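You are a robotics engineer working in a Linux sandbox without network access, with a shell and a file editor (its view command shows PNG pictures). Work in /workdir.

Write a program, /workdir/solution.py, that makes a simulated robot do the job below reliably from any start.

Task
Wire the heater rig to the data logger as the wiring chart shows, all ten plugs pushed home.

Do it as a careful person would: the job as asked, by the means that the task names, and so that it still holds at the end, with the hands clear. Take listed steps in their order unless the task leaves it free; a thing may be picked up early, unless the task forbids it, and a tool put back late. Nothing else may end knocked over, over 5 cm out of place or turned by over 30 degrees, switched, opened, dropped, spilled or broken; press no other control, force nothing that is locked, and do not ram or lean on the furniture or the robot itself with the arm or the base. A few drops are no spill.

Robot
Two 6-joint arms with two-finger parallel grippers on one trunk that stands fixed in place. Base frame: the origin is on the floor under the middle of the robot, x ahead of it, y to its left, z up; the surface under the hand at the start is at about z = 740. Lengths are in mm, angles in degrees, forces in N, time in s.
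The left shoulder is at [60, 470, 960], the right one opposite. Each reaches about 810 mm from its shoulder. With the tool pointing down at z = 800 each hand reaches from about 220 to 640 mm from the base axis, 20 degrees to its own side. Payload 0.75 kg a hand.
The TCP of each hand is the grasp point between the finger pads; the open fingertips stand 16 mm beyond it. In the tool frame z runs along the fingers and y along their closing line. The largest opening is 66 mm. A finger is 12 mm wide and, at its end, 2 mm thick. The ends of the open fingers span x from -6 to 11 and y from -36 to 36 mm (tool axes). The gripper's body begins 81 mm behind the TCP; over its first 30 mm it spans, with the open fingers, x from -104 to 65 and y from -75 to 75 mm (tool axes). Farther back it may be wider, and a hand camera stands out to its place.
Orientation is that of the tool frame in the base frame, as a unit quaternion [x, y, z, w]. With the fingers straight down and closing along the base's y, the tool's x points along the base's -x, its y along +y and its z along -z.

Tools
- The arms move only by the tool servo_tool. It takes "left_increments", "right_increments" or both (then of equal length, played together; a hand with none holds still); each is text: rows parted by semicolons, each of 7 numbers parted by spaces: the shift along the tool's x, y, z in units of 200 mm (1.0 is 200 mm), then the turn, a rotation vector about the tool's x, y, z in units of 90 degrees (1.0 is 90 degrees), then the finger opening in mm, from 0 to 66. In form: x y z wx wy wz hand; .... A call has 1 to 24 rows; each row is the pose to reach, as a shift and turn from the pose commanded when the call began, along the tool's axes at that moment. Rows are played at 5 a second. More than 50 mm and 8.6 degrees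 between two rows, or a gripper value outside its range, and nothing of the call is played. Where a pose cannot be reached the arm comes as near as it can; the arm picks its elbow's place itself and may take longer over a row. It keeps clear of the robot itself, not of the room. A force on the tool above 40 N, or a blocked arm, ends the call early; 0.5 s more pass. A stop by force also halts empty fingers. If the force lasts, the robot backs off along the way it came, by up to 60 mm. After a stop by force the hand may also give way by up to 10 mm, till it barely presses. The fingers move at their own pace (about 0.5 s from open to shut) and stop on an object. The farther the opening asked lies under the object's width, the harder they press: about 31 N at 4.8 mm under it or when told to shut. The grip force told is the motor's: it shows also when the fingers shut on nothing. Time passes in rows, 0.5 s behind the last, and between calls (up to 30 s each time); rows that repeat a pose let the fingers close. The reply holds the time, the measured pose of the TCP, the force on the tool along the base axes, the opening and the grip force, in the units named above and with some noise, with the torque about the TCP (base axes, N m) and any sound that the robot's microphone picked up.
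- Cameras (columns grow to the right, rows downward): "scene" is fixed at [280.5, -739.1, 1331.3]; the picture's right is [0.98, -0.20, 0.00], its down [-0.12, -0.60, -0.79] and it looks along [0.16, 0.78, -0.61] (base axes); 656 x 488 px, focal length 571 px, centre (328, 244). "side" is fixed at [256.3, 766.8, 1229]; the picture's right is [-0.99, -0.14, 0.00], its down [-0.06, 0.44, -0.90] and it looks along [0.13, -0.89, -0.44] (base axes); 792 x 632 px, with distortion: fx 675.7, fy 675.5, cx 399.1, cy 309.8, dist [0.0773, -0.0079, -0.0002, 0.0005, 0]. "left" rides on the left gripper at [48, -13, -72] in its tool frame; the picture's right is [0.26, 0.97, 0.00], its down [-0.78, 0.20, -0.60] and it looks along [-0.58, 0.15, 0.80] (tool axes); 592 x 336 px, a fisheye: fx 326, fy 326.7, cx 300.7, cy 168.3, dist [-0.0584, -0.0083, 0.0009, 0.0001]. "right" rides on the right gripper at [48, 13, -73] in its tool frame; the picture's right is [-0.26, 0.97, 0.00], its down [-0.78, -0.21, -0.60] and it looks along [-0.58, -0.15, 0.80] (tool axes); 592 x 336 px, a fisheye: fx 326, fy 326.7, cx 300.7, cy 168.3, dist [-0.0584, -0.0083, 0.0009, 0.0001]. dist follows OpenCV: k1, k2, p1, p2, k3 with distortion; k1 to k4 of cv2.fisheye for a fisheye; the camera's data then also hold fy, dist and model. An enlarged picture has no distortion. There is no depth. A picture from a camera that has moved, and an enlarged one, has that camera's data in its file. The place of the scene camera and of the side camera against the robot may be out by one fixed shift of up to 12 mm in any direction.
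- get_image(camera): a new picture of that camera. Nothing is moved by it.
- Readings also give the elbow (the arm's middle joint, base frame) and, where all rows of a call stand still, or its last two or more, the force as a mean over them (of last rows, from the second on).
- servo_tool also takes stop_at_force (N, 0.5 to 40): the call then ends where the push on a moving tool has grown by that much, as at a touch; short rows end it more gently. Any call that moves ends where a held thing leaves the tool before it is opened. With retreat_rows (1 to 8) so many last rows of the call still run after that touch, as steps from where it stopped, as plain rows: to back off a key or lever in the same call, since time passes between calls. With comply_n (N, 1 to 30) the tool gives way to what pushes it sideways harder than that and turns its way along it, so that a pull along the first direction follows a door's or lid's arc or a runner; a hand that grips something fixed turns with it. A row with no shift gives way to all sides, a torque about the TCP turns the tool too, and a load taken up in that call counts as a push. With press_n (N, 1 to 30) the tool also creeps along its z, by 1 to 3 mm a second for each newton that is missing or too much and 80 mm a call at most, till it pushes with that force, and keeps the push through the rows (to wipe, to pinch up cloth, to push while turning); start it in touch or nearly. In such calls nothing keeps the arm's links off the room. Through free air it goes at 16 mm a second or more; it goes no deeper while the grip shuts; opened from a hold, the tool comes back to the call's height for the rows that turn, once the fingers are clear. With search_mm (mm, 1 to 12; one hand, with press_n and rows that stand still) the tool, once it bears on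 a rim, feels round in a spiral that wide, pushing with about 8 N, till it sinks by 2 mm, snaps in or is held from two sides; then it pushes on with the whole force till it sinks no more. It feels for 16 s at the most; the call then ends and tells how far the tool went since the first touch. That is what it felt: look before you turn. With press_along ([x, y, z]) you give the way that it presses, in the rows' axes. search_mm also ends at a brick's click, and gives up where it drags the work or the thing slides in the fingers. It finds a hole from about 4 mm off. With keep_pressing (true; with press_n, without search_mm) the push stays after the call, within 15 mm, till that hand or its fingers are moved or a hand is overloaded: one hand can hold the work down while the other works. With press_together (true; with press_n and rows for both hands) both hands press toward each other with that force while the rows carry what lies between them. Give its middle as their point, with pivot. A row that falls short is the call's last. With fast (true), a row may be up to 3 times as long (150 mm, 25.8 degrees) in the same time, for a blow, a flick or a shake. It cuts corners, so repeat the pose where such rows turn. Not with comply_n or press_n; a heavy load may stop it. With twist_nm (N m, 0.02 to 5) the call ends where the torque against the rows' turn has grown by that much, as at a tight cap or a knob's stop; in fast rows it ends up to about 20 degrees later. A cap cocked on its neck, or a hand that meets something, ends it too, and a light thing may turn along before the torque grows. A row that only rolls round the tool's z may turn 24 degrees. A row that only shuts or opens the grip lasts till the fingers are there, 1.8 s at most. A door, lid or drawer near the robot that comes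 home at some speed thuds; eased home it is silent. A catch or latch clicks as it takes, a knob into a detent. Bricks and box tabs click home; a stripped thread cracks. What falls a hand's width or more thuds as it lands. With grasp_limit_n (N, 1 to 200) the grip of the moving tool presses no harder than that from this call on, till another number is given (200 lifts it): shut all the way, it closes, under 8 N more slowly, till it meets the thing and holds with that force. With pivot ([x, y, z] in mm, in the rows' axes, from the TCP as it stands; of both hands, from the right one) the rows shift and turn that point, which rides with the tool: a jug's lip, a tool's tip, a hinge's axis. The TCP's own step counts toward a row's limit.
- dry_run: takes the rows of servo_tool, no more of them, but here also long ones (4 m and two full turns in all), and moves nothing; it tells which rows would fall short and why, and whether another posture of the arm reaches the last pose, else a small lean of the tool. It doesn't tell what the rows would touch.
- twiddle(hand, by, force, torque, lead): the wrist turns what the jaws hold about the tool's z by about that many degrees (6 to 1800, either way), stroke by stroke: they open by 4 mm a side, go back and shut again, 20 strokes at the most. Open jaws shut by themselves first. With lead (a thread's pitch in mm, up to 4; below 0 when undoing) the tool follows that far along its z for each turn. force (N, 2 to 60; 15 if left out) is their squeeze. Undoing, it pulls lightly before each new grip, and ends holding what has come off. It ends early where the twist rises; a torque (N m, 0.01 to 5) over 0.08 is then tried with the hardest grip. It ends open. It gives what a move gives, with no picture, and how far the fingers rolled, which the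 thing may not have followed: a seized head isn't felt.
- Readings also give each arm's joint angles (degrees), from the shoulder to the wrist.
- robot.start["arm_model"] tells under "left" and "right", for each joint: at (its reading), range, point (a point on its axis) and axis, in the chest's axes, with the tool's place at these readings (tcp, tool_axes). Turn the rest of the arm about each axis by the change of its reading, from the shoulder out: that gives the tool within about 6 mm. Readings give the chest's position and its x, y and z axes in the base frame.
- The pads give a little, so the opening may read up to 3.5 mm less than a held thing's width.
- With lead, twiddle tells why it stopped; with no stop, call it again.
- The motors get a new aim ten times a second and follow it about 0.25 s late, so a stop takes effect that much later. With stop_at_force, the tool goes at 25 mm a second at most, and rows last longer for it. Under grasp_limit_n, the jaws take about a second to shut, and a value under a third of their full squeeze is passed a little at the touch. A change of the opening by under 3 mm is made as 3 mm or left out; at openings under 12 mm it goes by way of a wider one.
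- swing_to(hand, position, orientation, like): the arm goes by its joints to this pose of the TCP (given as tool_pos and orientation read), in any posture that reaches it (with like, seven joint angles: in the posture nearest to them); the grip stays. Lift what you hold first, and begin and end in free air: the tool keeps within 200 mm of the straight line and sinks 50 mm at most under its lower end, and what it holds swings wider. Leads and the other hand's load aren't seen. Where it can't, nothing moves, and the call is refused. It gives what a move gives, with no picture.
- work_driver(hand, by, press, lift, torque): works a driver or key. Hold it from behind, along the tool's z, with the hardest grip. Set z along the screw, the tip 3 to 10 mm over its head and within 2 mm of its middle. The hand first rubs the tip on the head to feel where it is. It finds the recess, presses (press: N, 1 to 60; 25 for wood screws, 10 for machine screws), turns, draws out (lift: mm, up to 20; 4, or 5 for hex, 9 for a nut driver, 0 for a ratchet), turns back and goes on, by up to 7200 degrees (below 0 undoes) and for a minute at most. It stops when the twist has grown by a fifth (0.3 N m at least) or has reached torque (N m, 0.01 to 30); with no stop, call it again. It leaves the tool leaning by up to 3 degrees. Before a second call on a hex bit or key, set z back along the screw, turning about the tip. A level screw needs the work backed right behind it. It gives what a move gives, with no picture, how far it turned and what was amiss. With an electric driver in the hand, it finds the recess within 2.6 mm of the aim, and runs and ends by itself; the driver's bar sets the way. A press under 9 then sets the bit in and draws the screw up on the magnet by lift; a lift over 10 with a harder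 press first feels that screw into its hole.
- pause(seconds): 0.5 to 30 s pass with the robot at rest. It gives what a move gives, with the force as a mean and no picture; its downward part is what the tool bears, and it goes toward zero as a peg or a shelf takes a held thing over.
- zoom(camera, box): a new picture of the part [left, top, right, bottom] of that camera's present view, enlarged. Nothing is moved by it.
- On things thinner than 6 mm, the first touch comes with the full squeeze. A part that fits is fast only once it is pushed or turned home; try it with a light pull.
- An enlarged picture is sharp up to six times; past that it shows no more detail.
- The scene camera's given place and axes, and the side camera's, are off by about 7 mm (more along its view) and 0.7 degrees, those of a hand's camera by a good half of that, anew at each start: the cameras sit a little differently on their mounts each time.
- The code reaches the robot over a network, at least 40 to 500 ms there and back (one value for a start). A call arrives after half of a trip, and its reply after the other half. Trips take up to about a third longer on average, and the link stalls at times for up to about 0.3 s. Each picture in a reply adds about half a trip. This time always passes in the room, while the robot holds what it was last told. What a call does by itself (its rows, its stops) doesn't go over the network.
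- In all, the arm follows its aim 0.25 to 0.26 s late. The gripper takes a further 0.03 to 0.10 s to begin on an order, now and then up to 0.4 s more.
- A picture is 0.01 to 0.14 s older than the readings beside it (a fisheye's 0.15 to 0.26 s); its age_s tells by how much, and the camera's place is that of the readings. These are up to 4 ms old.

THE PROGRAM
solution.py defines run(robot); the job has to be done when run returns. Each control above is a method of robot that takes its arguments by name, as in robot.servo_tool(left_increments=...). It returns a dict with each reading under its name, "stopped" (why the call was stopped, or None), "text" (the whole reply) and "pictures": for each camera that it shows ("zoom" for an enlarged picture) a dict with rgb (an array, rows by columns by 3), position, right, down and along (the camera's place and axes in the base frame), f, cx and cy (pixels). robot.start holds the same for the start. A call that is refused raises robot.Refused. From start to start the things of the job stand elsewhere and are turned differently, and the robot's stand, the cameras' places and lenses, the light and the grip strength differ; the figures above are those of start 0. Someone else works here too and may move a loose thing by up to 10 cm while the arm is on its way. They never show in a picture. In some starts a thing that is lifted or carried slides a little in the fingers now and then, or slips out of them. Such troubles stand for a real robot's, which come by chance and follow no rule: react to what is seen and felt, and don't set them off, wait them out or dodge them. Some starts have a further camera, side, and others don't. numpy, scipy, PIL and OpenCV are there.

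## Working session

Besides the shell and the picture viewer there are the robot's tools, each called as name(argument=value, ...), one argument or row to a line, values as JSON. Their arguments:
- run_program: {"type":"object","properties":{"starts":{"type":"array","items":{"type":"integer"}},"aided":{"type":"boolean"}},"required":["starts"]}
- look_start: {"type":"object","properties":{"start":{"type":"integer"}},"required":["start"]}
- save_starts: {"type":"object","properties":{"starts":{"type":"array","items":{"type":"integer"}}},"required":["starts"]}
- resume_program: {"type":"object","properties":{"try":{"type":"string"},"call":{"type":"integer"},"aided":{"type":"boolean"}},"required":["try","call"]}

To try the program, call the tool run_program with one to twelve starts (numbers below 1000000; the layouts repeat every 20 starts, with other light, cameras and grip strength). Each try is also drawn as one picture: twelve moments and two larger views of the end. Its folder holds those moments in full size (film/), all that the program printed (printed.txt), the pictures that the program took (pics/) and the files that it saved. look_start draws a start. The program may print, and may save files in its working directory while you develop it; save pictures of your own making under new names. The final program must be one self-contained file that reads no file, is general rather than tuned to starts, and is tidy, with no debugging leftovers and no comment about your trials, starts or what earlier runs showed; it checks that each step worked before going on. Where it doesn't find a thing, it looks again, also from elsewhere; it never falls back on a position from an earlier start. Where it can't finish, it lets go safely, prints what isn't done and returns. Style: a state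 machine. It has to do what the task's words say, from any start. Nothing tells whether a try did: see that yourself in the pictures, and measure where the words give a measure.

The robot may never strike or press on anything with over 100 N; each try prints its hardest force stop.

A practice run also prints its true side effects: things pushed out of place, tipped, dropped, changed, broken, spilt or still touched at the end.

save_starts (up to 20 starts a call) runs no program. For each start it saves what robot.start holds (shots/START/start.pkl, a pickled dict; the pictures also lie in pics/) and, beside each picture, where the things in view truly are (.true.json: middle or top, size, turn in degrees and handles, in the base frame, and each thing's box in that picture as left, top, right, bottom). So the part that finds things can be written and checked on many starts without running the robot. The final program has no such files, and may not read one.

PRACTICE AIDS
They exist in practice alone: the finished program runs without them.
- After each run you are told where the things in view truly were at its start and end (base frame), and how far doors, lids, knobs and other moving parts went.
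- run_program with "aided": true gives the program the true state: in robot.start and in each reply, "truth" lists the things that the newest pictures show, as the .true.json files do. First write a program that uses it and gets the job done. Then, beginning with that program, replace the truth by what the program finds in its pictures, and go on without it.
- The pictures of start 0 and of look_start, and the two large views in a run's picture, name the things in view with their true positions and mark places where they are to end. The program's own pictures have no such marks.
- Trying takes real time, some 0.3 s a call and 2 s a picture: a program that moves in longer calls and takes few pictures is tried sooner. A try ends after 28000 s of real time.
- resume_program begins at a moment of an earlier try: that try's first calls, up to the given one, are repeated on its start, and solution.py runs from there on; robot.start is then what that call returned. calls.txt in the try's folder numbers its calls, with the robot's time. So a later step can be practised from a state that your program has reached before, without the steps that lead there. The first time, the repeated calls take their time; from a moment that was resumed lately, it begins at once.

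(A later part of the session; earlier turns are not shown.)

```bash
cd /workdir; cat src/e_kin.py src/f_fingers.py src/g_find.py src/h_hand.py src/i_calib.py src/j_bench.py
```

```text
# ---------------------------------------------------------------- the arms

class Chain:
    """The kinematics of one arm, over its six joints that move."""

    def __init__(self, model, chest):
        self.used = [k for k, (low, high) in enumerate(model["range"]) if high > low]
        self.at = np.array(model["at"])[self.used]
        self.low, self.high = np.array(model["range"])[self.used].T
        self.points = apply(chest, np.array(model["point"])[self.used])
        self.axes = unit(np.array(model["axis"])[self.used]) @ chest[:3, :3].T
        self.tool = np.eye(4)
        self.tool[:3, :3] = Rotation.from_matrix(np.array(model["tool_axes"]).T).as_matrix()
        self.tool[:3, 3] = model["tcp"]
        self.tool = chest @ self.tool

    def forward(self, joints):
        """The tool's pose, and its shift (mm) and turn (degrees) in base axes for a degree of each joint."""
        T, points, axes = np.eye(4), [], []
        for point, axis, turn in zip(self.points, self.axes, joints - self.at):
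            points.append(apply(T, point))
            axes.append(T[:3, :3] @ axis)
            step = twist(np.r_[0, 0, 0, axis * turn])
            step[:3, 3] = point - step[:3, :3] @ point
            T = T @ step
        T = T @ self.tool
        return T, np.c_[np.radians(np.cross(axes, T[:3, 3] - points)), axes].T

    def solve(self, pose, joints):
        """The joint angles near the given ones that reach a pose, or None."""
        weight = np.array([1, 1, 1, 3, 3, 3.0])
        for _ in range(40):
            T, jacobian = self.forward(joints)
            error = difference(pose, T) * weight
            if norm(error) < 0.01:
                return joints
            A = jacobian * weight[:, None]
            step = np.linalg.solve(A.T @ A + 0.01 * np.eye(6), A.T @ error)
            joints = np.clip(joints + step * min(1.0, 20 / np.abs(step).max()), self.low, self.high)
        return None


def difference(A, B):
    """The shift (mm) and turn (degrees), in base axes, that take pose B to pose A."""
    return np.r_[A[:3, 3] - B[:3, 3], np.degrees(cv2.Rodrigues(A[:3, :3] @ B[:3, :3].T)[0].ravel())]


def hand_pose(position, yaw, tilt):
    """The tool with its fingers down, their tips swung forward by tilt, facing this yaw."""
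    return frame(position, yaw) @ frame(pitch=180 - tilt)


# ---------------------------------------------------------------- the fingers

FINGER_LENGTH = 16.0


def finger_lines(gap, side):
    """A fingertip's corners (far, near, outer) in the tool frame, and the ways its far and outer edges run back."""
    far, near = np.array([[-1.8, side * gap / 2, FINGER_LENGTH], [8.2, side * gap / 2, FINGER_LENGTH]])
    return far, near, near + [0, side * 1.8, 0], np.array([-0.354, side * 0.098, -1]), np.array([0.192, side * 0.459, -1])


def finger_edges(gap):
    parts = []
    for side in (1, -1):
        far, near, outer, far_edge, outer_edge = finger_lines(gap, side)
        parts += [Edges.line(far, far + 38 * far_edge, [1, side, 0], DARK, 1.3, 2.0),
                  Edges.line(outer, outer + 23 * outer_edge, [-1, 0, 0], DARK, 1.0, 2.0),
                  Edges.line(near, far, [0, side, -0.3], DARK, 0.6, 0.8)]
    return Edges.join(parts)


def finger_mask(picture, tool, gap, margin=4):
    """The pixels that the fingers hide."""
    mask = np.zeros((picture.height, picture.width), np.uint8)
    for side in (1, -1):
        far, near, outer, far_edge, outer_edge = finger_lines(gap, side)
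        for back in range(0, 80, 10):
            corners = [(far + k * far_edge, near + k * outer_edge * [1, 0, 1], outer + k * outer_edge)
                       for k in (back, back + 10)]
            fill_hull(mask, picture.project(apply(tool, np.concatenate(corners))))
    return cv2.dilate(mask, np.ones((2 * margin + 1,) * 2, np.uint8)) > 0


# ---------------------------------------------------------------- finding plugs

def thick_spots(picture, shape):
    """The pixels at the middles of the patches of a plug's colour that are too thick to be cable."""
    x, y = np.meshgrid(np.arange(-260.0, 260), np.arange(-260.0, 260))
    middle = picture.on_plane(np.array([picture.width, picture.height]) / 2, np.array([0, 0, TABLE_Z]), UP)
    pixels = picture.project(np.stack([middle[0] + x, middle[1] + y, 0 * x + TABLE_Z + 10], -1))
    mask = (sample(picture.cues, pixels)[..., shape.cue] > COLOUR_LEVEL[shape.cue]) & picture.inside(pixels)
    mask = (mask & (sample(picture.hidden.astype(np.uint8), pixels) == 0)).astype(np.uint8)
    if shape is THERMOCOUPLE:
        mask = cv2.morphologyEx(mask, cv2.MORPH_CLOSE, disc(1))
    core = cv2.distanceTransform(mask, cv2.DIST_L2, 3)
    body = cv2.dilate((core > 4.4).astype(np.uint8), disc(4))
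    ridge = cv2.GaussianBlur(body.astype(np.float32), (0, 0), 8)
    peaks = (ridge == cv2.dilate(ridge, disc(7))) & (ridge > 0.25)
    return pixels[peaks][np.argsort(-ridge[peaks])][:10]


def cue_at(picture, pose, points, cue):
    return sample(picture.cues, picture.project(apply(pose, points))[None])[0, :, cue]


def boot_evidence(picture, shape, pose):
    """How much darker it is where the boot should be than at the other end."""
    boot = np.array([[-shape.length - x, 0, 1] for x in (2, 3.5, 5, 6.5, 8)])
    other = boot * [-1, 1, 1] - [shape.length, 0, 0]
    return np.sort(cue_at(picture, pose, boot, DARK))[2:].mean() - np.median(cue_at(picture, pose, other, DARK))


def likeness(picture, shape, pose):
    """A quick score for a plug at this pose: its colour within its outline, none around it, and its boot."""
    corners = shape.corners - shape.middle
    inner = cue_at(picture, pose, shape.middle + corners - 1.5 * np.sign(corners), shape.cue)
    outer = cue_at(picture, pose, shape.middle + corners + 4 * np.sign(corners) * [1, 1, 0], shape.cue)
    return 4 * inner.mean() - 2 * outer.mean() + 0.5 * min(boot_evidence(picture, shape, pose), 1.0)


def best_fit(picture, shape, guesses, count, reaches, spread):
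    """The best fit from the few most likely of many guesses, with the share of its outline that agrees."""
    scores = np.array([likeness(picture, shape, guess) for guess in guesses])
    best, tried = (None, 0.0), []
    for k in np.argsort(-scores):
        corners = apply(guesses[k], shape.corners)
        if any(norm(corners - other).max() < 5 for other in tried):
            continue
        tried.append(corners)
        pose, share = shape.fit(picture, guesses[k], reaches, hidden=picture.hidden, spread=spread)
        if share > best[1] and boot_evidence(picture, shape, pose) > 0.25:
            best = pose, share
        if best[1] > 0.85 or len(tried) == count:
            break
    return best


class Lying:
    """A plug that lies loose; its shape is that of its kind, or the sideways one."""

    def __init__(self, kind, shape, pose, share=0.0):
        self.kind, self.shape, self.pose, self.share = kind, shape, pose, share

    @property
    def middle(self):
        return apply(self.pose, self.shape.middle)

    def shows_mark(self, picture):
        """Whether the side with the K and the screw is the upper one."""
        x, y = np.meshgrid(np.arange(-30, -4, 0.5), np.arange(-8, 8, 0.5))
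        dark = cue_at(picture, self.pose, np.c_[x.ravel(), y.ravel(), 0 * x.ravel() + self.shape.height / 2], DARK)
        return self.shape is self.kind and np.mean(dark > np.median(dark) + 0.4) > 0.008


def plug_at(picture, kind, pixel):
    """The plug that lies on the bench at this pixel, or None."""
    found = []
    for shape in (kind, kind.sideways):
        middle = picture.on_plane(pixel, np.array([0, 0, TABLE_Z + shape.height / 2 + 1]), UP)
        guesses = [frame(middle, yaw) @ shift(shape.length / 2 + slide)
                   for yaw in range(0, 360, 10) for slide in (0, -6, 6)]
        found.append(Lying(kind, shape, *best_fit(picture, shape, guesses, 3, (5, 3, 2, 1), (6, 6, 4, 8, 8, 15))))
        if found[0].share > 0.75:
            break
    best = max(found, key=lambda plug: plug.share)
    whole = best.share > 0.5 and in_view(picture, apply(best.pose, best.shape.outline)).mean() > 0.8
    return best if whole else None


def merged(plugs):
    """One of each set of sightings of the same plug, the best first."""
    kept = []
    for plug in sorted(plugs, key=lambda plug: -plug.share):
        if all(norm((plug.middle - other.middle)[:2]) > 0.5 * plug.kind.width + 7 for other in kept):
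            kept.append(plug)
    return kept


def find_plugs(picture, kind):
    """The plugs of one kind that a picture shows."""
    return merged(filter(None, (plug_at(picture, kind, pixel) for pixel in thick_spots(picture, kind))))


def clutter(picture, plug):
    """A function that tells for points whether a cable or another plug shows there (1), or nothing can be seen."""
    coloured = np.any([picture.cues[..., cue] > level for cue, level in COLOUR_LEVEL.items()], 0)
    own = cover(picture, [apply(plug.pose, plug.shape.corners)], 2)
    image = np.where(picture.hidden, 0.2, coloured & ~own).astype(np.float32)

    def at(points):
        pixels = picture.project(np.reshape(points, (1, -1, 3)))
        return np.where(picture.inside(pixels), sample(image, pixels), 0.2)[0]

    return at


# ---------------------------------------------------------------- moving the hands

FRICTION_BAND = np.array([0.3, 0.7, 0.38, 0.35, 0.25, 0.4])
STIFFNESS = np.array([1.45, 4.0, 5.0, 0.87, 2.1, 0.5])
FULL_OPENING = 66.0
MAX_ROWS = 24


class Trouble(Exception):
    """A step did not work out as planned."""


class Hand:
    """One arm with its gripper and camera. Its poses are corrected for the joints' zero errors."""

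    def __init__(self, robot, name):
        self.robot, self.name = robot, name
        self.side = 1 if name == "left" else -1
        self.chain = Chain(robot.start["arm_model"][name], shift(*robot.start["chest position"]))
        self.offsets = np.zeros(6)
        self.note(robot.start)
        self.aim = self.joints
        self.sag, self.play, self.strain = np.zeros((3, 6))
        self.opening = FULL_OPENING
        self.lens = Picture(robot.start["pictures"][name])
        self.camera = inv(self.reading) @ self.lens.pose

    def note(self, reply):
        self.reading = shift(*reply[self.name + "_tool_pos"])
        self.reading[:3, :3] = Rotation.from_quat(reply[self.name + "_orientation"]).as_matrix()
        rounded = np.array(reply[self.name + "_joint angles"])[self.chain.used]
        exact = self.chain.solve(self.reading, rounded)
        self.joints = rounded if exact is None else exact
        self.gap = reply[self.name + "_finger_gap"]
        self.force = np.array(reply[self.name + "_wrist_force"])

    @property
    def pose(self):
        return self.chain.forward(self.joints + self.offsets)[0]

    def reach(self, pose, near=None, bend=12.0):
        """The joint readings at which the hand has this pose with the elbow bent at least so much, or None."""
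        joints = self.chain.solve(pose, (self.joints if near is None else near) + self.offsets)
        return None if joints is None or joints[2] < bend else joints - self.offsets

    def route(self, goal, step, near=None):
        """Joint readings along the straight way to a pose, slowing down towards its end."""
        near = self.joints if near is None else near
        start = self.chain.forward(near + self.offsets)[0]
        way = difference(goal, start)
        count = max(1, int(np.ceil(max(norm(way[:3]) / step, norm(way[3:]) / min(6.0, step / 2)))))
        shares = np.arange(1, count + 1) / count
        if count > 1 and step > 10:
            shares = np.r_[shares[:-1], 1 - 0.45 / count, 1 - 0.15 / count, 1]
        route = [near]
        for share in shares:
            pose = twist(np.r_[start[:3, 3] + share * way[:3], share * way[3:]])
            pose[:3, :3] = pose[:3, :3] @ start[:3, :3]
            route.append(self.reach(pose, route[-1], 3.0))
            if route[-1] is None or np.abs(route[-1] - route[-2]).max() > 25:
                raise Trouble(f"the {self.name} hand cannot reach {np.round(goal[:3, 3])}")
        return route[1:]

    def aims(self, route, push):
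        """What to command for a route: ahead of each joint by its friction, and by its give under the push."""
        jacobian = self.chain.forward(route[-1])[1]
        strain = np.degrees(jacobian[:3].T @ push) / 1000 / STIFFNESS
        aims, last, play = [], self.joints, self.play
        for k, joints in enumerate(route, 1):
            moving = np.abs(joints - last) > 0.02
            play = np.where(moving, np.sign(joints - last) * FRICTION_BAND, play)
            aims.append(joints + self.sag + play + self.strain + (strain - self.strain) * k / len(route))
            last = np.where(moving, joints, last)
        self.strain = strain
        return aims

    def rows(self, aims):
        steps = [untwist(inv(self.chain.forward(self.aim)[0]) @ self.chain.forward(aim)[0]) for aim in aims]
        return ";".join(" ".join(f"{value:.6f}" for value in (*step[:3] / 200, *step[3:] / 90, self.opening))
                        for step in steps)

    def follow(self, aims, reply, in_touch):
        """Keeps account of the command and of where each joint stands within its friction band."""
        last_aim, last_joints = self.aim, self.joints
        self.note(reply)
        if reply["stopped"]:
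            self.aim = self.joints
            self.sag, self.play, self.strain = np.zeros((3, 6))
            return
        for aim in aims:
            self.play = np.clip(self.play + aim - self.aim, -FRICTION_BAND, FRICTION_BAND)
            self.aim = aim
        moved = self.joints - last_joints
        freed = (np.abs(moved) > 0.1) & (np.abs(self.aim - last_aim) < 3) & (moved * (self.aim - last_aim) > 0)
        self.play = np.where(freed, np.sign(moved) * FRICTION_BAND, self.play)
        if not in_touch:
            self.sag = self.aim - self.joints - self.play

    def look(self, point=None, field=100.0):
        """A picture: the whole view, or one enlarged to so many millimetres around a point."""
        if point is None:
            reply = self.robot.get_image(camera=self.name)
        else:
            self.lens.pose = self.pose @ self.camera
            size = np.array([self.lens.width, self.lens.height])
            half = np.clip(self.lens.focal[0] * field / 2 / norm(point - self.lens.eye), 45, size[1] / 2 - 1)
            middle = np.clip(self.lens.project(point), half, size - 1 - half)
            reply = self.robot.zoom(camera=self.name, box=[int(v) for v in (*middle - half, *middle + half)])
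        picture = Picture(next(iter(reply["pictures"].values())))
        picture.pose = self.pose @ self.camera
        picture.hidden = finger_mask(picture, self.pose, self.gap)
        return picture


def play(routes, hold=1, push=(0, 0, 0), in_touch=False):
    """Takes hands along their routes together, pushing with a force at the end; gives the robot's reply."""
    robot = next(iter(routes)).robot
    count = max(len(route) for route in routes.values())
    aims = {}
    for hand, route in routes.items():
        along = np.array([hand.joints] + list(route))
        times = np.linspace(0, len(route), count + 1)[1:]
        route = np.array([np.interp(times, np.arange(len(along)), column) for column in along.T]).T
        aims[hand] = hand.aims(route, np.asarray(push, float))
        aims[hand] += aims[hand][-1:] * hold
    for first in range(0, count + hold, MAX_ROWS):
        part = {hand: aims[hand][first:first + MAX_ROWS] for hand in routes}
        reply = robot.servo_tool(**{hand.name + "_increments": hand.rows(part[hand]) for hand in routes})
        for hand in routes:
            hand.follow(part[hand], reply, in_touch)
        if reply["stopped"]:
            raise Trouble(reply["stopped"])
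    return reply


def move(hand, goal, step=26.0, **options):
    """Takes a hand straight to a pose."""
    return play({hand: hand.route(goal, step)}, **options)


def settle(hand, goal, tolerance, tries=3):
    """Corrects the hand's pose until it lies within the tolerance (mm and degrees) of the goal."""
    for _ in range(tries):
        error = difference(goal, hand.pose)
        if max(norm(error[:3]), norm(error[3:])) < tolerance:
            break
        move(hand, goal, 6.0)


def set_opening(hand, opening):
    hand.opening = float(np.clip(opening, 0, FULL_OPENING))
    play({hand: [hand.joints]}, hold=3, in_touch=True)


# ---------------------------------------------------------------- calibration

OFFSET_SPREAD = np.array([1.0, 0.7, 1.0, 2.5, 2.0, 2.5])


def view_pose(hand, point, distance, yaw, tilt):
    """The pose from which the hand's camera looks at a point between the open fingers."""
    pose = hand_pose([0, 0, 0], yaw, tilt)
    eye = hand.camera[:3, 3]
    pose[:3, 3] = point - apply(pose, eye + distance * unit(np.array([0, 0, 8.0]) - eye))
    return pose


def calibrate_mount(hand):
    """Finds how the camera really sits on the gripper from the outline of the open fingers."""
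    picture = hand.look(hand.pose[:3, 3], 90)
    edges = finger_edges(hand.gap)
    starts = [hand.pose @ shift(x, y) for x in (0, -6, 6) for y in (0, -6, 6)]
    fits = [fit_pose(picture, start, lambda _: edges, (7, 5, 3, 2, 1, 0.6), hand.pose, (5, 5, 5, 0.4, 0.4, 0.4))
            for start in starts]
    fingers, share, _ = max(fits, key=lambda fit: fit[1])
    if share > 0.7:
        hand.camera = inv(fingers) @ picture.pose
    return share > 0.7


class PanelView:
    """The sockets of a panel as one hand saw them, in the tool's frame."""

    def __init__(self, hand, panel, picture, pose):
        sockets = apply(pose, [panel.socket(index)[:3, 3] for index in range(len(panel.shapes))])
        pixels = picture.project(sockets)
        seen = picture.inside(pixels, 20) & (sample(picture.hidden.astype(np.uint8), pixels[None])[0] == 0)
        self.hand, self.panel, self.joints, self.indices = hand, panel, hand.joints, np.flatnonzero(seen)
        self.picture = picture
        self.sockets, self.eye = apply(inv(hand.pose), sockets[seen]), apply(inv(hand.pose), picture.eye)

    def learn_lettering(self):
        picture = self.picture
        picture.pose = self.hand.chain.forward(self.joints + self.hand.offsets)[0] @ self.hand.camera
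        pose = self.panel.track(picture, self.panel.pose, 3, picture.hidden, (3, 3, 3, 0.3, 0.05, 0.3))[0]
        self.panel.learn_lettering(picture, pose, picture.hidden)

    def misfit(self, offsets, panel_pose):
        tool = self.hand.chain.forward(self.joints + offsets)[0]
        error = apply(inv(tool) @ panel_pose, [self.panel.socket(i)[:3, 3] for i in self.indices]) - self.sockets
        rays = unit(self.sockets - self.eye)
        depth = (error * rays).sum(1, keepdims=True)
        across = error - rays * depth
        return np.r_[across.mean(0) / 0.5, (across - across.mean(0)).ravel() / 0.3,
                     depth.mean() / 1.5, (depth - depth.mean()).ravel() / 1.5]


def calibrate_arms(hands, panels, views):
    """Fits the joints' zero errors and the panels' places so that all views agree."""
    def unpack(x):
        poses = [frame([px, py, TABLE_Z + SOCKET_HEIGHT], yaw) for px, py, yaw in x[12:].reshape(-1, 3)]
        return dict(zip(hands, x[:12].reshape(2, 6))), dict(zip(panels, poses))

    def misfit(x):
        offsets, poses = unpack(x)
        parts = [view.misfit(offsets[view.hand], poses[view.panel]) for view in views]
        for hand in hands:
            drift = hand.chain.forward(hand.joints)[1][:3] @ offsets[hand]
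            parts += [offsets[hand] / OFFSET_SPREAD, drift / 8]
        return np.concatenate(parts)

    start = np.concatenate([hand.offsets for hand in hands]
                           + [[*panel.pose[:2, 3], angles(panel.pose)[0]] for panel in panels])
    fit = least_squares(misfit, start, loss="soft_l1", f_scale=2.0, max_nfev=20)
    offsets, poses = unpack(fit.x)
    for hand in hands:
        hand.offsets = offsets[hand]
    for panel in panels:
        panel.pose = poses[panel]
    return np.sqrt(np.mean(fit.fun ** 2))


# ---------------------------------------------------------------- keeping clear of things

@functools.lru_cache(maxsize=None)
def hand_points(gap):
    """Points on the outside of the gripper, in the tool frame."""
    points = []
    for side in (1, -1):
        for back in (0, 8, 16, 25, 35, 45, 57, 75, 95):
            flare = min(back, 57)
            points += [(x, side * (gap / 2 + 1.8 + 0.46 * flare), FINGER_LENGTH - back)
                       for x in (-1.8 - 0.2 * flare, 8.2 + 0.2 * flare)]
    points += itertools.product((-27, 0, 27), (-75, -50, -25, 0, 25, 50, 75), (-81, -110))
    points += itertools.product((-104, -78, -52), (-25, 0, 25), (-81, -125))
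    points += itertools.product((45, 66), (-25, 0, 25), (-66, -110))
    points += itertools.product((-35, 35), (-45, 45), (-140, -170, -200, -240))
    return np.array(points, float)


class Block:
    """A box-shaped obstacle between two corners in some frame."""

    def __init__(self, pose, low, high):
        self.into, self.low, self.high = inv(pose), np.asarray(low, float), np.asarray(high, float)

    @staticmethod
    def around(pose, shape):
        return Block(pose, shape.outline.min(0), shape.outline.max(0))

    def distance(self, points):
        """The least distance from these points; below zero if one lies within."""
        local = apply(self.into, points)
        beyond = np.maximum(self.low - local, local - self.high)
        return (norm(np.maximum(beyond, 0)) + np.minimum(beyond.max(1), 0)).min()


def clearance(blocks, points):
    return min((block.distance(points) for block in blocks), default=np.inf)


def plan_way(hand, goal, blocks, load=(), step=26.0):
    """Three routes, up, across and down, that take the hand and its load to the goal clear of the blocks."""
    points = np.concatenate([hand_points(round(max(hand.gap, hand.opening))), np.reshape(load, (-1, 3))])
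    start = hand.pose
    least = min(12.0, clearance(blocks, apply(start, points)) - 1.5, clearance(blocks, apply(goal, points)) - 1.5)
    low = min(start[2, 3], goal[2, 3])
    for rise, back in ((0, 0), (0, 40), (40, 0), (40, 50), (0, 90), (90, 0), (90, 60), (150, 0), (150, 70)):
        stops = [shift(-back * (pose[2, 3] < 900), 0, max(0.0, low + rise - pose[2, 3])) @ pose
                 for pose in (start, goal)]
        routes, near = [], hand.joints
        try:
            for pose in (*stops, goal):
                routes.append(hand.route(pose, step, near))
                near = routes[-1][-1]
        except Trouble:
            continue
        poses = (hand.chain.forward(joints + hand.offsets)[0] for route in routes for joints in route)
        if all(clearance(blocks, apply(pose, points)) > least for pose in poses):
            return routes
    raise Trouble(f"the {hand.name} hand has no clear way to {np.round(goal[:3, 3])}")


def follow_ways(ways):
    """Plays the planned routes of one hand or both, leaving out those that go nowhere."""
    for leg in range(3):
        routes = {hand: way[leg] for hand, way in ways.items() if np.abs(way[leg][-1] - hand.joints).max() > 1.5
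                  or leg == 1}
        if routes and (leg == 1 or any(len(route) > 1 for route in routes.values())):
            play(routes)


# ---------------------------------------------------------------- ways to take hold of a plug

BOOT_WIDTH = 7.0


class Grip:
    """A way to take a lying plug. Only a firm one will do for plugging in; the others serve to move it."""

    def __init__(self, along, tilt, lean, margin, height, firm):
        self.along, self.tilt, self.lean, self.margin, self.height, self.firm = along, tilt, lean, margin, height, firm
        self.by_boot = along > 34

    def width(self, plug):
        return BOOT_WIDTH if self.by_boot else plug.shape.width

    def opening(self, plug):
        return self.width(plug) + 2 * self.margin

    def base(self, plug):
        """The level frame at the point of the plug's axis that is gripped."""
        yaw, pitch, _ = angles(plug.pose)
        return frame(apply(plug.pose, [-self.along, 0, 0]), yaw, np.clip(pitch, -15, 15))

    def place(self, plug):
        """The tool's pose, and by how much the bench keeps the fingertips from their full depth."""
        base = self.base(plug) @ frame(roll=self.lean)
        tool = base @ shift(z=-3) @ hand_pose([0, 0, 0], 0, self.tilt) @ shift(-3.2, 0, -FINGER_LENGTH)
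        floor = np.clip(apply(plug.pose, plug.shape.corners)[:, 2].min(), TABLE_Z - 3, TABLE_Z + 2)
        tips = apply(tool, [(x, y * (self.opening(plug) / 2 + 1), FINGER_LENGTH) for x in (-1.8, 8.2) for y in (-1, 1)])
        short = max(0.0, floor + self.height - tips[:, 2].min()) / base[2, 2]
        return shift(*short * base[:3, 2]) @ tool, short

    def footprints(self, plug):
        """Points on the bench that each finger sweeps as it comes down and closes."""
        across = self.width(plug) / 2 + np.linspace(1.0, self.margin + 4, 6)
        return [apply(self.base(plug), [(x, side * y, -2) for x in np.arange(-8, 9, 2) for y in across])
                for side in (1, -1)]

    def held(self, plug):
        """Where the plug will be in the tool's frame once the pads have lined it up."""
        tool = self.place(plug)[0]
        return inv(tool) @ plug.pose if self.by_boot else lined_up(inv(tool) @ plug.pose, plug.shape)

    def cost(self, plug, busy):
        """How poor this grip is, or None if the fingers would not get hold."""
        short, skew = self.place(plug)[1], abs(self.lean - angles(plug.pose)[2])
        if short > (2.2 if self.by_boot else 3.8 if self.firm else 6.0) or skew > 27 and not self.by_boot:
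            return None
        crowd = sum(np.sqrt(busy(points).mean()) for points in self.footprints(plug))
        cost = crowd * (4.0 if self.height < 4 else 1.5) + 0.25 * short + 0.02 * skew + 0.15 * (5.5 - self.margin)
        if self.firm:
            return cost + 0.06 * abs(self.along - 21) + 0.04 * abs(self.tilt - 25)
        return cost + 3.5 + 0.8 * self.by_boot + 0.01 * abs(self.tilt - 15)


def lined_up(in_hand, shape):
    """A plug's pose in the tool's frame, set square and midway between the pads."""
    ahead = unit(in_hand[:3, 0] * [1, 0, 1])
    pose = np.eye(4)
    pose[:3, :3] = np.c_[ahead, [0, 1, 0], np.cross(ahead, [0, 1, 0])]
    pose[:3, 3] = apply(in_hand, shape.middle) * [1, 0, 1] - pose[:3, :3] @ shape.middle
    return pose


def both_ways(*values):
    return sorted({sign * value for value in values for sign in (1, -1)})


GRIPS = ([Grip(*way, True) for way in itertools.product((21, 16, 26, 11), (25, 18, 11), both_ways(0, 6, 11, 16),
                                                        (5.5, 3.5), (1.4, 4.6))]
         + [Grip(*way, False) for way in itertools.product((17, 27, 8), (15, 0, -15), both_ways(0, 10, 17, 23),
                                                           (4.0,), (1.0, 4.6))]
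         + [Grip(42.5 - tilt / 12, tilt, lean, 4.0, 0.5, False)
            for tilt in (15, 0, -10) for lean in both_ways(0, 10, 18, 24, 28, 32)])
```

```bash
cd /workdir; head -400 src/k_job.py
```

```text
# ---------------------------------------------------------------- the job

WIRING = (("BASE", "CH 2"), ("FIN", "CH 3"), ("AIR", "CH 1"), ("HEATER", "24 V"), ("FAN", "TACHO"))
LEAD_LENGTH = 500.0
CABLE_LENGTH = 445.0
PUSHES = (9, 17, 23, 28, 32)
SETBACKS_PER_LEAD = 12


class End:
    """One plug of a lead, with its socket and the hand that brings it there."""

    def __init__(self, hand, panel, label):
        self.hand, self.panel, self.label = hand, panel, label
        self.index = panel.labels.index(label)
        self.kind = panel.shapes[self.index]
        self.plug = None
        self.in_hand = None
        self.home = False
        self.face, self.roll = panel.pose, 0.0
        self.poor_grips = []

    @property
    def held(self):
        return self.in_hand is not None

    @property
    def seat(self):
        """The plug's pose when it is home."""
        return self.face @ self.panel.socket(self.index) @ frame(roll=self.roll)

    def tool_at(self, depth, y=0.0, z=0.0):
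        """The tool's pose at which the tips of the pins are so deep in the socket."""
        way = self.face[:3, :3] @ [depth - self.kind.pin_length, y, z]
        return shift(*way) @ self.seat @ inv(self.in_hand)

    def tips(self):
        """Where the tips of the pins are from the mouth of the socket."""
        tips = apply(self.hand.pose @ self.in_hand, [self.kind.pin_length, 0, 0])
        return apply(inv(self.face @ self.panel.socket(self.index)), tips)

    def overhangs(self, plug):
        """Whether this plug, once home, would keep the fingers from one that lies on the bench."""
        x, y, _ = apply(inv(self.face @ self.panel.socket(self.index)), plug.middle)
        return -78 < x < 10 and abs(y) < 65


class Lead:
    def __init__(self, ends):
        self.ends, self.kind = ends, ends[0].kind
        self.setbacks = 0

    def __str__(self):
        return " to ".join(end.label for end in self.ends)

    @property
    def done(self):
        return all(end.home for end in self.ends)

    def other(self, end):
        return self.ends[1 - self.ends.index(end)]

    def crowds(self, plug):
        """How near the loop that this lead will make comes to a plug on the bench, from 0 to 1."""
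        a, b = (apply(end.seat, [-44, 0, 0])[:2] for end in self.ends)
        half = norm(b - a) / 2
        depth = np.sqrt(2 * (CABLE_LENGTH / np.pi) ** 2 - half ** 2)
        turn = np.linspace(0, np.pi, 40)[:, None]
        loop = (a + b) / 2 + (b - a) / 2 * np.cos(turn) - [depth, 0] * np.sin(turn)
        return np.exp(-(norm(loop - plug.middle[:2]).min() / 40) ** 2)


class Job:
    """The state machine. Each state is a method that does one step and returns the next state."""

    def __init__(self, robot):
        self.robot = robot
        self.hands = [Hand(robot, "left"), Hand(robot, "right")]
        self.panels = {}
        self.leads, self.lead, self.end = [], None, None
        self.loose = {}
        self.setbacks = 0
        self.inspections = 0

    def run(self):
        state = self.calibrate
        while state:
            try:
                state = state()
            except (Trouble, self.robot.Refused) as trouble:
                print(f"{state.__name__}: {trouble}")
                self.setbacks += 1
                state = None if state == self.finish else self.recover

    # ------------------------------------------------------------ states

    def calibrate(self):
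        """Finds both boxes, and how the cameras and joints really stand."""
        play({hand: hand.route(shift(z=max(0, 960 - hand.pose[2, 3])) @ hand.pose, 26) for hand in self.hands})
        play({hand: hand.route(rest_pose(hand), 26) for hand in self.hands})
        for hand in self.hands:
            self.calibrate_camera(hand)
        self.find_panels()
        views = [view for hand in self.hands for view in self.view_panels(hand)]
        if calibrate_arms(self.hands, list(self.panels.values()), views) > 1.5:
            raise Trouble("the views of the boxes do not agree")
        for view in sorted(views, key=lambda view: norm(view.sockets - view.eye).mean()):
            view.learn_lettering()
        self.leads = [Lead([End(hand, panel, next(label for label in pair if label in panel.labels))
                            for hand, panel in self.panels.items()]) for pair in WIRING]
        return self.survey

    def survey(self):
        """Finds the plugs of the leads that are still to be connected."""
        self.lead = None
        waiting = [lead for lead in self.leads if not lead.done and lead.setbacks < SETBACKS_PER_LEAD]
        if not waiting:
            return self.inspect
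        for hand in self.hands:
            counts = {kind: sum(lead.kind is kind and not end.home for lead in self.leads for end in lead.ends
                                if end.hand is hand) for kind in SHAPES}
            self.loose[hand] = self.search(hand, counts, self.loose.get(hand, []))
        return self.choose

    def choose(self):
        """Takes the lead that will be least in the way of the others; first has plugs moved from under its sockets."""
        options = []
        for lead in self.leads:
            if lead.done or lead.setbacks >= SETBACKS_PER_LEAD:
                continue
            for end in lead.ends:
                across = [plug for plug in self.loose[lead.other(end).hand] if plug.kind is lead.kind]
                for plug in self.loose[end.hand]:
                    if plug.kind is lead.kind and across:
                        mate = min(across, key=lambda other: abs(norm(other.middle - plug.middle) - LEAD_LENGTH))
                        rest = [other for hand in self.hands for other in self.loose[hand] if other not in (plug, mate)]
                        under = [other for other in rest if any(e.overhangs(other) for e in lead.ends)]
                        room = clearance(self.blocks(), plug.middle[None])
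                        cost = 2 * len(under) + sum(lead.crowds(other) for other in rest) + min(room, 200) / 100
                        options.append((cost, lead, end, plug, under))
        if not options:
            raise Trouble("no whole lead was found")
        _, self.lead, self.end, plug, under = min(options, key=lambda option: option[0])
        if under and self.lead.setbacks < 3:
            self.move_aside(under[0])
            return self.survey
        print(f"connecting {self.lead}")
        self.lead.ends.sort(key=lambda end: end is not self.end)
        self.claim(self.end, plug)
        return self.fetch

    def proceed(self):
        """Decides on the next step for the lead in hand."""
        held = [end for end in self.lead.ends if end.held]
        loose = [end for end in self.lead.ends if not end.held and not end.home]
        if not held and not loose:
            return self.survey
        if held and (not loose or held[0].tips()[0] > -90 and abs(held[0].tips()[1]) < 60):
            return self.carry
        self.end = loose[0]
        return self.fetch if self.end.plug else self.pair

    def fetch(self):
        """Picks a plug up, or moves it to where it can be gripped well."""
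        end = self.end
        picture = self.look_again(end)
        if end.plug.middle[2] > TABLE_Z + 28 and self.depth_in_socket(end, end.plug.pose) > 3:
            return self.reseat
        upright = end.kind is not THERMOCOUPLE or end.plug.shows_mark(picture)
        busy = clutter(picture, end.plug)
        grip = self.choose_grip(end.hand, end.plug, busy, end if upright else None)
        try:
            self.take(end.hand, end.plug, grip, busy)
        except Trouble:
            end.poor_grips.append(grip)
            raise
        if not grip.firm:
            self.set_down(end.hand, end.plug, grip, busy)
            self.lead.setbacks += 0.5
            return self.proceed
        end.in_hand = grip.held(end.plug)
        self.locate_held(end, self.look_at_held(end), 2.0)
        return self.proceed

    def pair(self):
        """Finds the other end of the lead in hand; among several of one kind, by which one follows a tug."""
        end, first = self.end, self.lead.other(self.end)
        before = self.search_kind(end)
        for _ in range(6):
            if len(before) == 1 == self.count_loose(end):
                self.claim(end, before[0])
                return self.proceed
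            if not first.held:
                raise Trouble("the lead is not in hand")
            grip = first.hand.pose
            away = unit((grip[:3, 3] - np.mean([plug.middle for plug in before], 0)) * [1, 1, 0])
            self.go(first.hand, shift(*35 * away) @ grip, first, 8.0)
            after = self.search_kind(end)
            moves = sorted(((norm((new.middle - old.middle)[:2]), (new.middle - old.middle) @ away, new)
                            for old, new in matched(before, after)), key=lambda item: -item[0])
            distance, followed, plug = moves[0]
            taut = abs(norm(plug.middle - first.hand.pose[:3, 3]) - LEAD_LENGTH) < 45
            if taut and 12 < followed <= distance < 50 and all(other[0] < 0.45 * followed for other in moves[1:]):
                self.claim(end, plug)
                self.go(first.hand, shift(*-25 * away) @ first.hand.pose, first, 8.0)
                return self.proceed
            before = after
        raise Trouble("no plug followed the tug")

    def carry(self):
        """Brings the held plugs in front of their sockets, both at once so that the cable stays slack."""
        held = [end for end in self.lead.ends if end.held]
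        lifts = {}
        for end in held:
            end.roll = self.choose_roll(end, end.in_hand)
            if end.roll is None:
                end.roll = 0.0
                self.put_back(end)
                return self.proceed
            plug = end.hand.pose @ end.in_hand
            lifts[end.hand] = shift(0, -12 * end.hand.side, max(0.0, end.seat[2, 3] + 22 - plug[2, 3])) @ end.hand.pose
        if any(end.tips()[2] < 10 for end in held):
            play({hand: hand.route(pose, 12.0) for hand, pose in lifts.items()})
        follow_ways({end.hand: plan_way(end.hand, end.tool_at(-55, 25 * end.hand.side * (end is not held[0]), 22),
                                        self.blocks(), apply(end.in_hand, end.kind.outline), 16.0) for end in held})
        self.end = held[0]
        return self.insert

    def insert(self):
        """Steers the pins into the socket by sight, until a light push shows that they have entered."""
        end = self.end
        for y, z in ((0, 0), (0, 0), (0, 1.2), (0, -1.2), (1.2, 0), (-1.2, 0)):
            for depth, rise in ((-30, 6), (-14, 0), (-7, 0), (-2.5, 0)):
                if depth > -30 or end.tips()[0] < -35:
                    move(end.hand, end.tool_at(depth, y, z + rise), 8.0 if depth < -10 else 4.0)
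                    self.sight(end)
            if norm(end.tips()[1:] - [y, z]) < 2.2:
                move(end.hand, end.tool_at(1.5, y, z), 2.0, in_touch=True)
                self.press(end, PUSHES[0])
                if end.tips()[0] > 3.5 and norm(end.tips()[1:]) < 2:
                    return self.push
            move(end.hand, shift(*-8 * end.face[:3, 0]) @ end.hand.pose, 2.0, in_touch=True)
            move(end.hand, end.tool_at(-22), 5.0)
        raise Trouble(f"the plug did not enter {end.label}")

    def push(self):
        """Pushes ever harder until the plug is home, then lets go."""
        end = self.end
        for force in PUSHES[1:]:
            snapped = self.press(end, force)
            if end.tips()[0] > end.kind.pin_length - (1.5 if snapped else 0.5):
                end.home = True
                break
        print(f"{end.label}: pins {end.tips()[0]:.1f} of {end.kind.pin_length} mm in at {force} N, snap: {snapped}")
        play({end.hand: [end.hand.joints] * 3}, in_touch=True)
        self.let_go(end)
        if not end.home:
            self.lead.setbacks += 2
        return self.proceed if self.lead.setbacks < SETBACKS_PER_LEAD else self.recover

    def reseat(self):
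        """Takes a new, deep hold of a plug that hangs in its socket."""
        end = self.end
        end.roll = self.choose_roll(end, inv(shift(-24, 0, 9) @ hand_pose([0, 0, 0], 0, 25))) or 0.0
        grip = Grip(20, 25, angles(end.plug.pose)[2], 4.5, 0, True)
        self.take(end.hand, end.plug, grip, None)
        end.in_hand, end.roll = grip.held(end.plug), grip.lean
        self.sight(end)
        return self.push

    def inspect(self):
        """Looks at every socket from above; a plug that is not home is taken up again."""
        self.inspections += 1
        for lead in self.leads:
            for end in lead.ends:
                if end.home:
                    end.home = self.is_home(end)
                    if not end.home and self.inspections < 5:
                        print(f"{end.label} is not home")
                        self.lead = lead
                        return self.proceed
        return self.finish

    def recover(self):
        """After a setback: finds out what the hands still hold, gets clear, and goes on if there is hope."""
        reply = self.robot.pause(seconds=0.8)
        for hand in self.hands:
            hand.note(reply)
        if self.setbacks > 40:
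            return self.finish
        ends = self.lead.ends if self.lead else []
        for end in ends:
            if end.held and end.hand.gap < end.plug.shape.width - 4:
                end.plug.pose, end.in_hand = end.hand.pose @ end.in_hand, None
            elif end.held and end.tips()[0] > 3:
                self.let_go(end)
            elif end.held and end.tips()[0] > -20 and norm(end.tips()[1:]) < 20:
                move(end.hand, end.tool_at(-30, 0, 5), 5.0)
        for hand in self.hands:
            if not any(end.held and end.hand is hand for end in ends):
                self.withdraw(hand)
        if not self.leads:
            return self.calibrate if self.setbacks < 4 else self.finish
        if not self.lead:
            return self.survey
        self.lead.setbacks += 1
        if self.lead.setbacks < SETBACKS_PER_LEAD and any(end.plug for end in ends):
            return self.proceed
        for end in ends:
            if end.held:
                self.put_back(end)
        return self.survey

    def finish(self):
        """Leaves the hands empty and clear, and tells what is not done."""
        undone = [str(lead) for lead in self.leads if not lead.done] if self.leads else ["all the leads"]
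        print("not connected: " + ", ".join(undone) if undone else "all ten plugs are home")
        for end in self.lead.ends if self.lead else []:
            if end.held:
                self.put_back(end)
        for hand in self.hands:
            self.withdraw(hand)
        return None

    # ------------------------------------------------------------ getting about

    def blocks(self):
        """The boxes and the plugs in them."""
        blocks = [Block(panel.pose, *corners) for panel in self.panels.values() for corners in panel.blocks]
        return blocks + [Block.around(end.seat, end.kind) for lead in self.leads for end in lead.ends if end.home]

    def obstacles(self, hand):
        """The fixed things and the other hand."""
        other = self.hands[1 - self.hands.index(hand)].pose
        return self.blocks() + [Block(other, (-115, -90, -260), (80, 90, -60)), Block(other, (-25, -65, -60), (25, 65, 20))]

    def go(self, hand, goal, end=None, step=26.0):
        """Takes a hand, and the plug that it holds, to a pose by a clear way."""
        load = apply(end.in_hand, end.kind.outline) if end else ()
        follow_ways({hand: plan_way(hand, goal, self.obstacles(hand), load, step)})

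    def withdraw(self, hand):
        """Lifts an empty hand out of the work and rests it at its own side."""
        if hand.pose[2, 3] < 860:
            if hand.opening == 0:
                set_opening(hand, max(hand.gap + 8, 14))
            self.back_out(hand, 30.0, 6.0)
            self.back_out(hand, 60.0, 20.0)
        self.go(hand, rest_pose(hand))
        if hand.opening < FULL_OPENING:
            set_opening(hand, FULL_OPENING)

    def back_out(self, hand, distance, step):
        """Raises the hand within the plane of its pads, and away from the boxes once it is above the plugs."""
        pose = hand.pose
        up = unit(UP - pose[:3, 1] * pose[2, 1])
        move(hand, shift(*distance * up - [0.4 * distance * (distance > 40), 0, 0]) @ pose, step)

    # ------------------------------------------------------------ calibrating

    def calibrate_camera(self, hand):
        for x, y, tilt in ((380, 330, -20), (330, 200, -25), (330, 330, -35), (300, 100, -20)):
            move(hand, hand_pose([x, y * hand.side, 930], 0, tilt), hold=2)
            if calibrate_mount(hand):
                return move(hand, rest_pose(hand))
        raise Trouble(f"the {hand.name} camera does not show the fingers clearly")

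    def find_panels(self):
        """Finds each box by the colours of its sockets, and gives it to the hand on its side."""
        sightings = {panel: [] for panel in make_panels()}
        for x, y, tilt in ((350, 140, 15), (300, 60, 10), (330, 260, 20)):
            for hand in self.hands:
                move(hand, hand_pose([x, y * hand.side - 25, 920], 0, tilt), hold=2)
                picture = hand.look()
                for panel, found in sightings.items():
                    found.append(panel.find(picture, picture.hidden))
                move(hand, rest_pose(hand))
            pairs = [pair for pair in itertools.product(*sightings.values())
                     if min(share for _, share in pair) > 0.55 and abs(pair[0][0][1, 3] - pair[1][0][1, 3]) > 200]
            if pairs:
                for panel, (pose, _) in zip(sightings, max(pairs, key=lambda pair: pair[0][1] + pair[1][1])):
                    panel.pose = frame(pose[:3, 3], angles(pose)[0])
                self.panels = dict(zip(self.hands, sorted(sightings, key=lambda panel: -panel.pose[1, 3])))
                return
        raise Trouble("the boxes were not found")

    def view_panels(self, hand):
        """Views of the hand's own box from several sides, and one of the other box."""
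        own = self.panels[hand]
        other = next(panel for panel in self.panels.values() if panel is not own)
        views = []
        for panel, distance, yaw, tilt in ((own, 280, 0, -5), (own, 270, 25, 15), (own, 250, 0, 22),
                                           (own, 300, -35, 10), (other, 350, -50, 25)):
            goal = view_pose(hand, panel.pose[:3, 3], distance, yaw * hand.side, tilt)
            if hand.reach(goal) is None:
                continue
            move(hand, goal, hold=2)
            picture = hand.look(panel.pose[:3, 3], 260)
```

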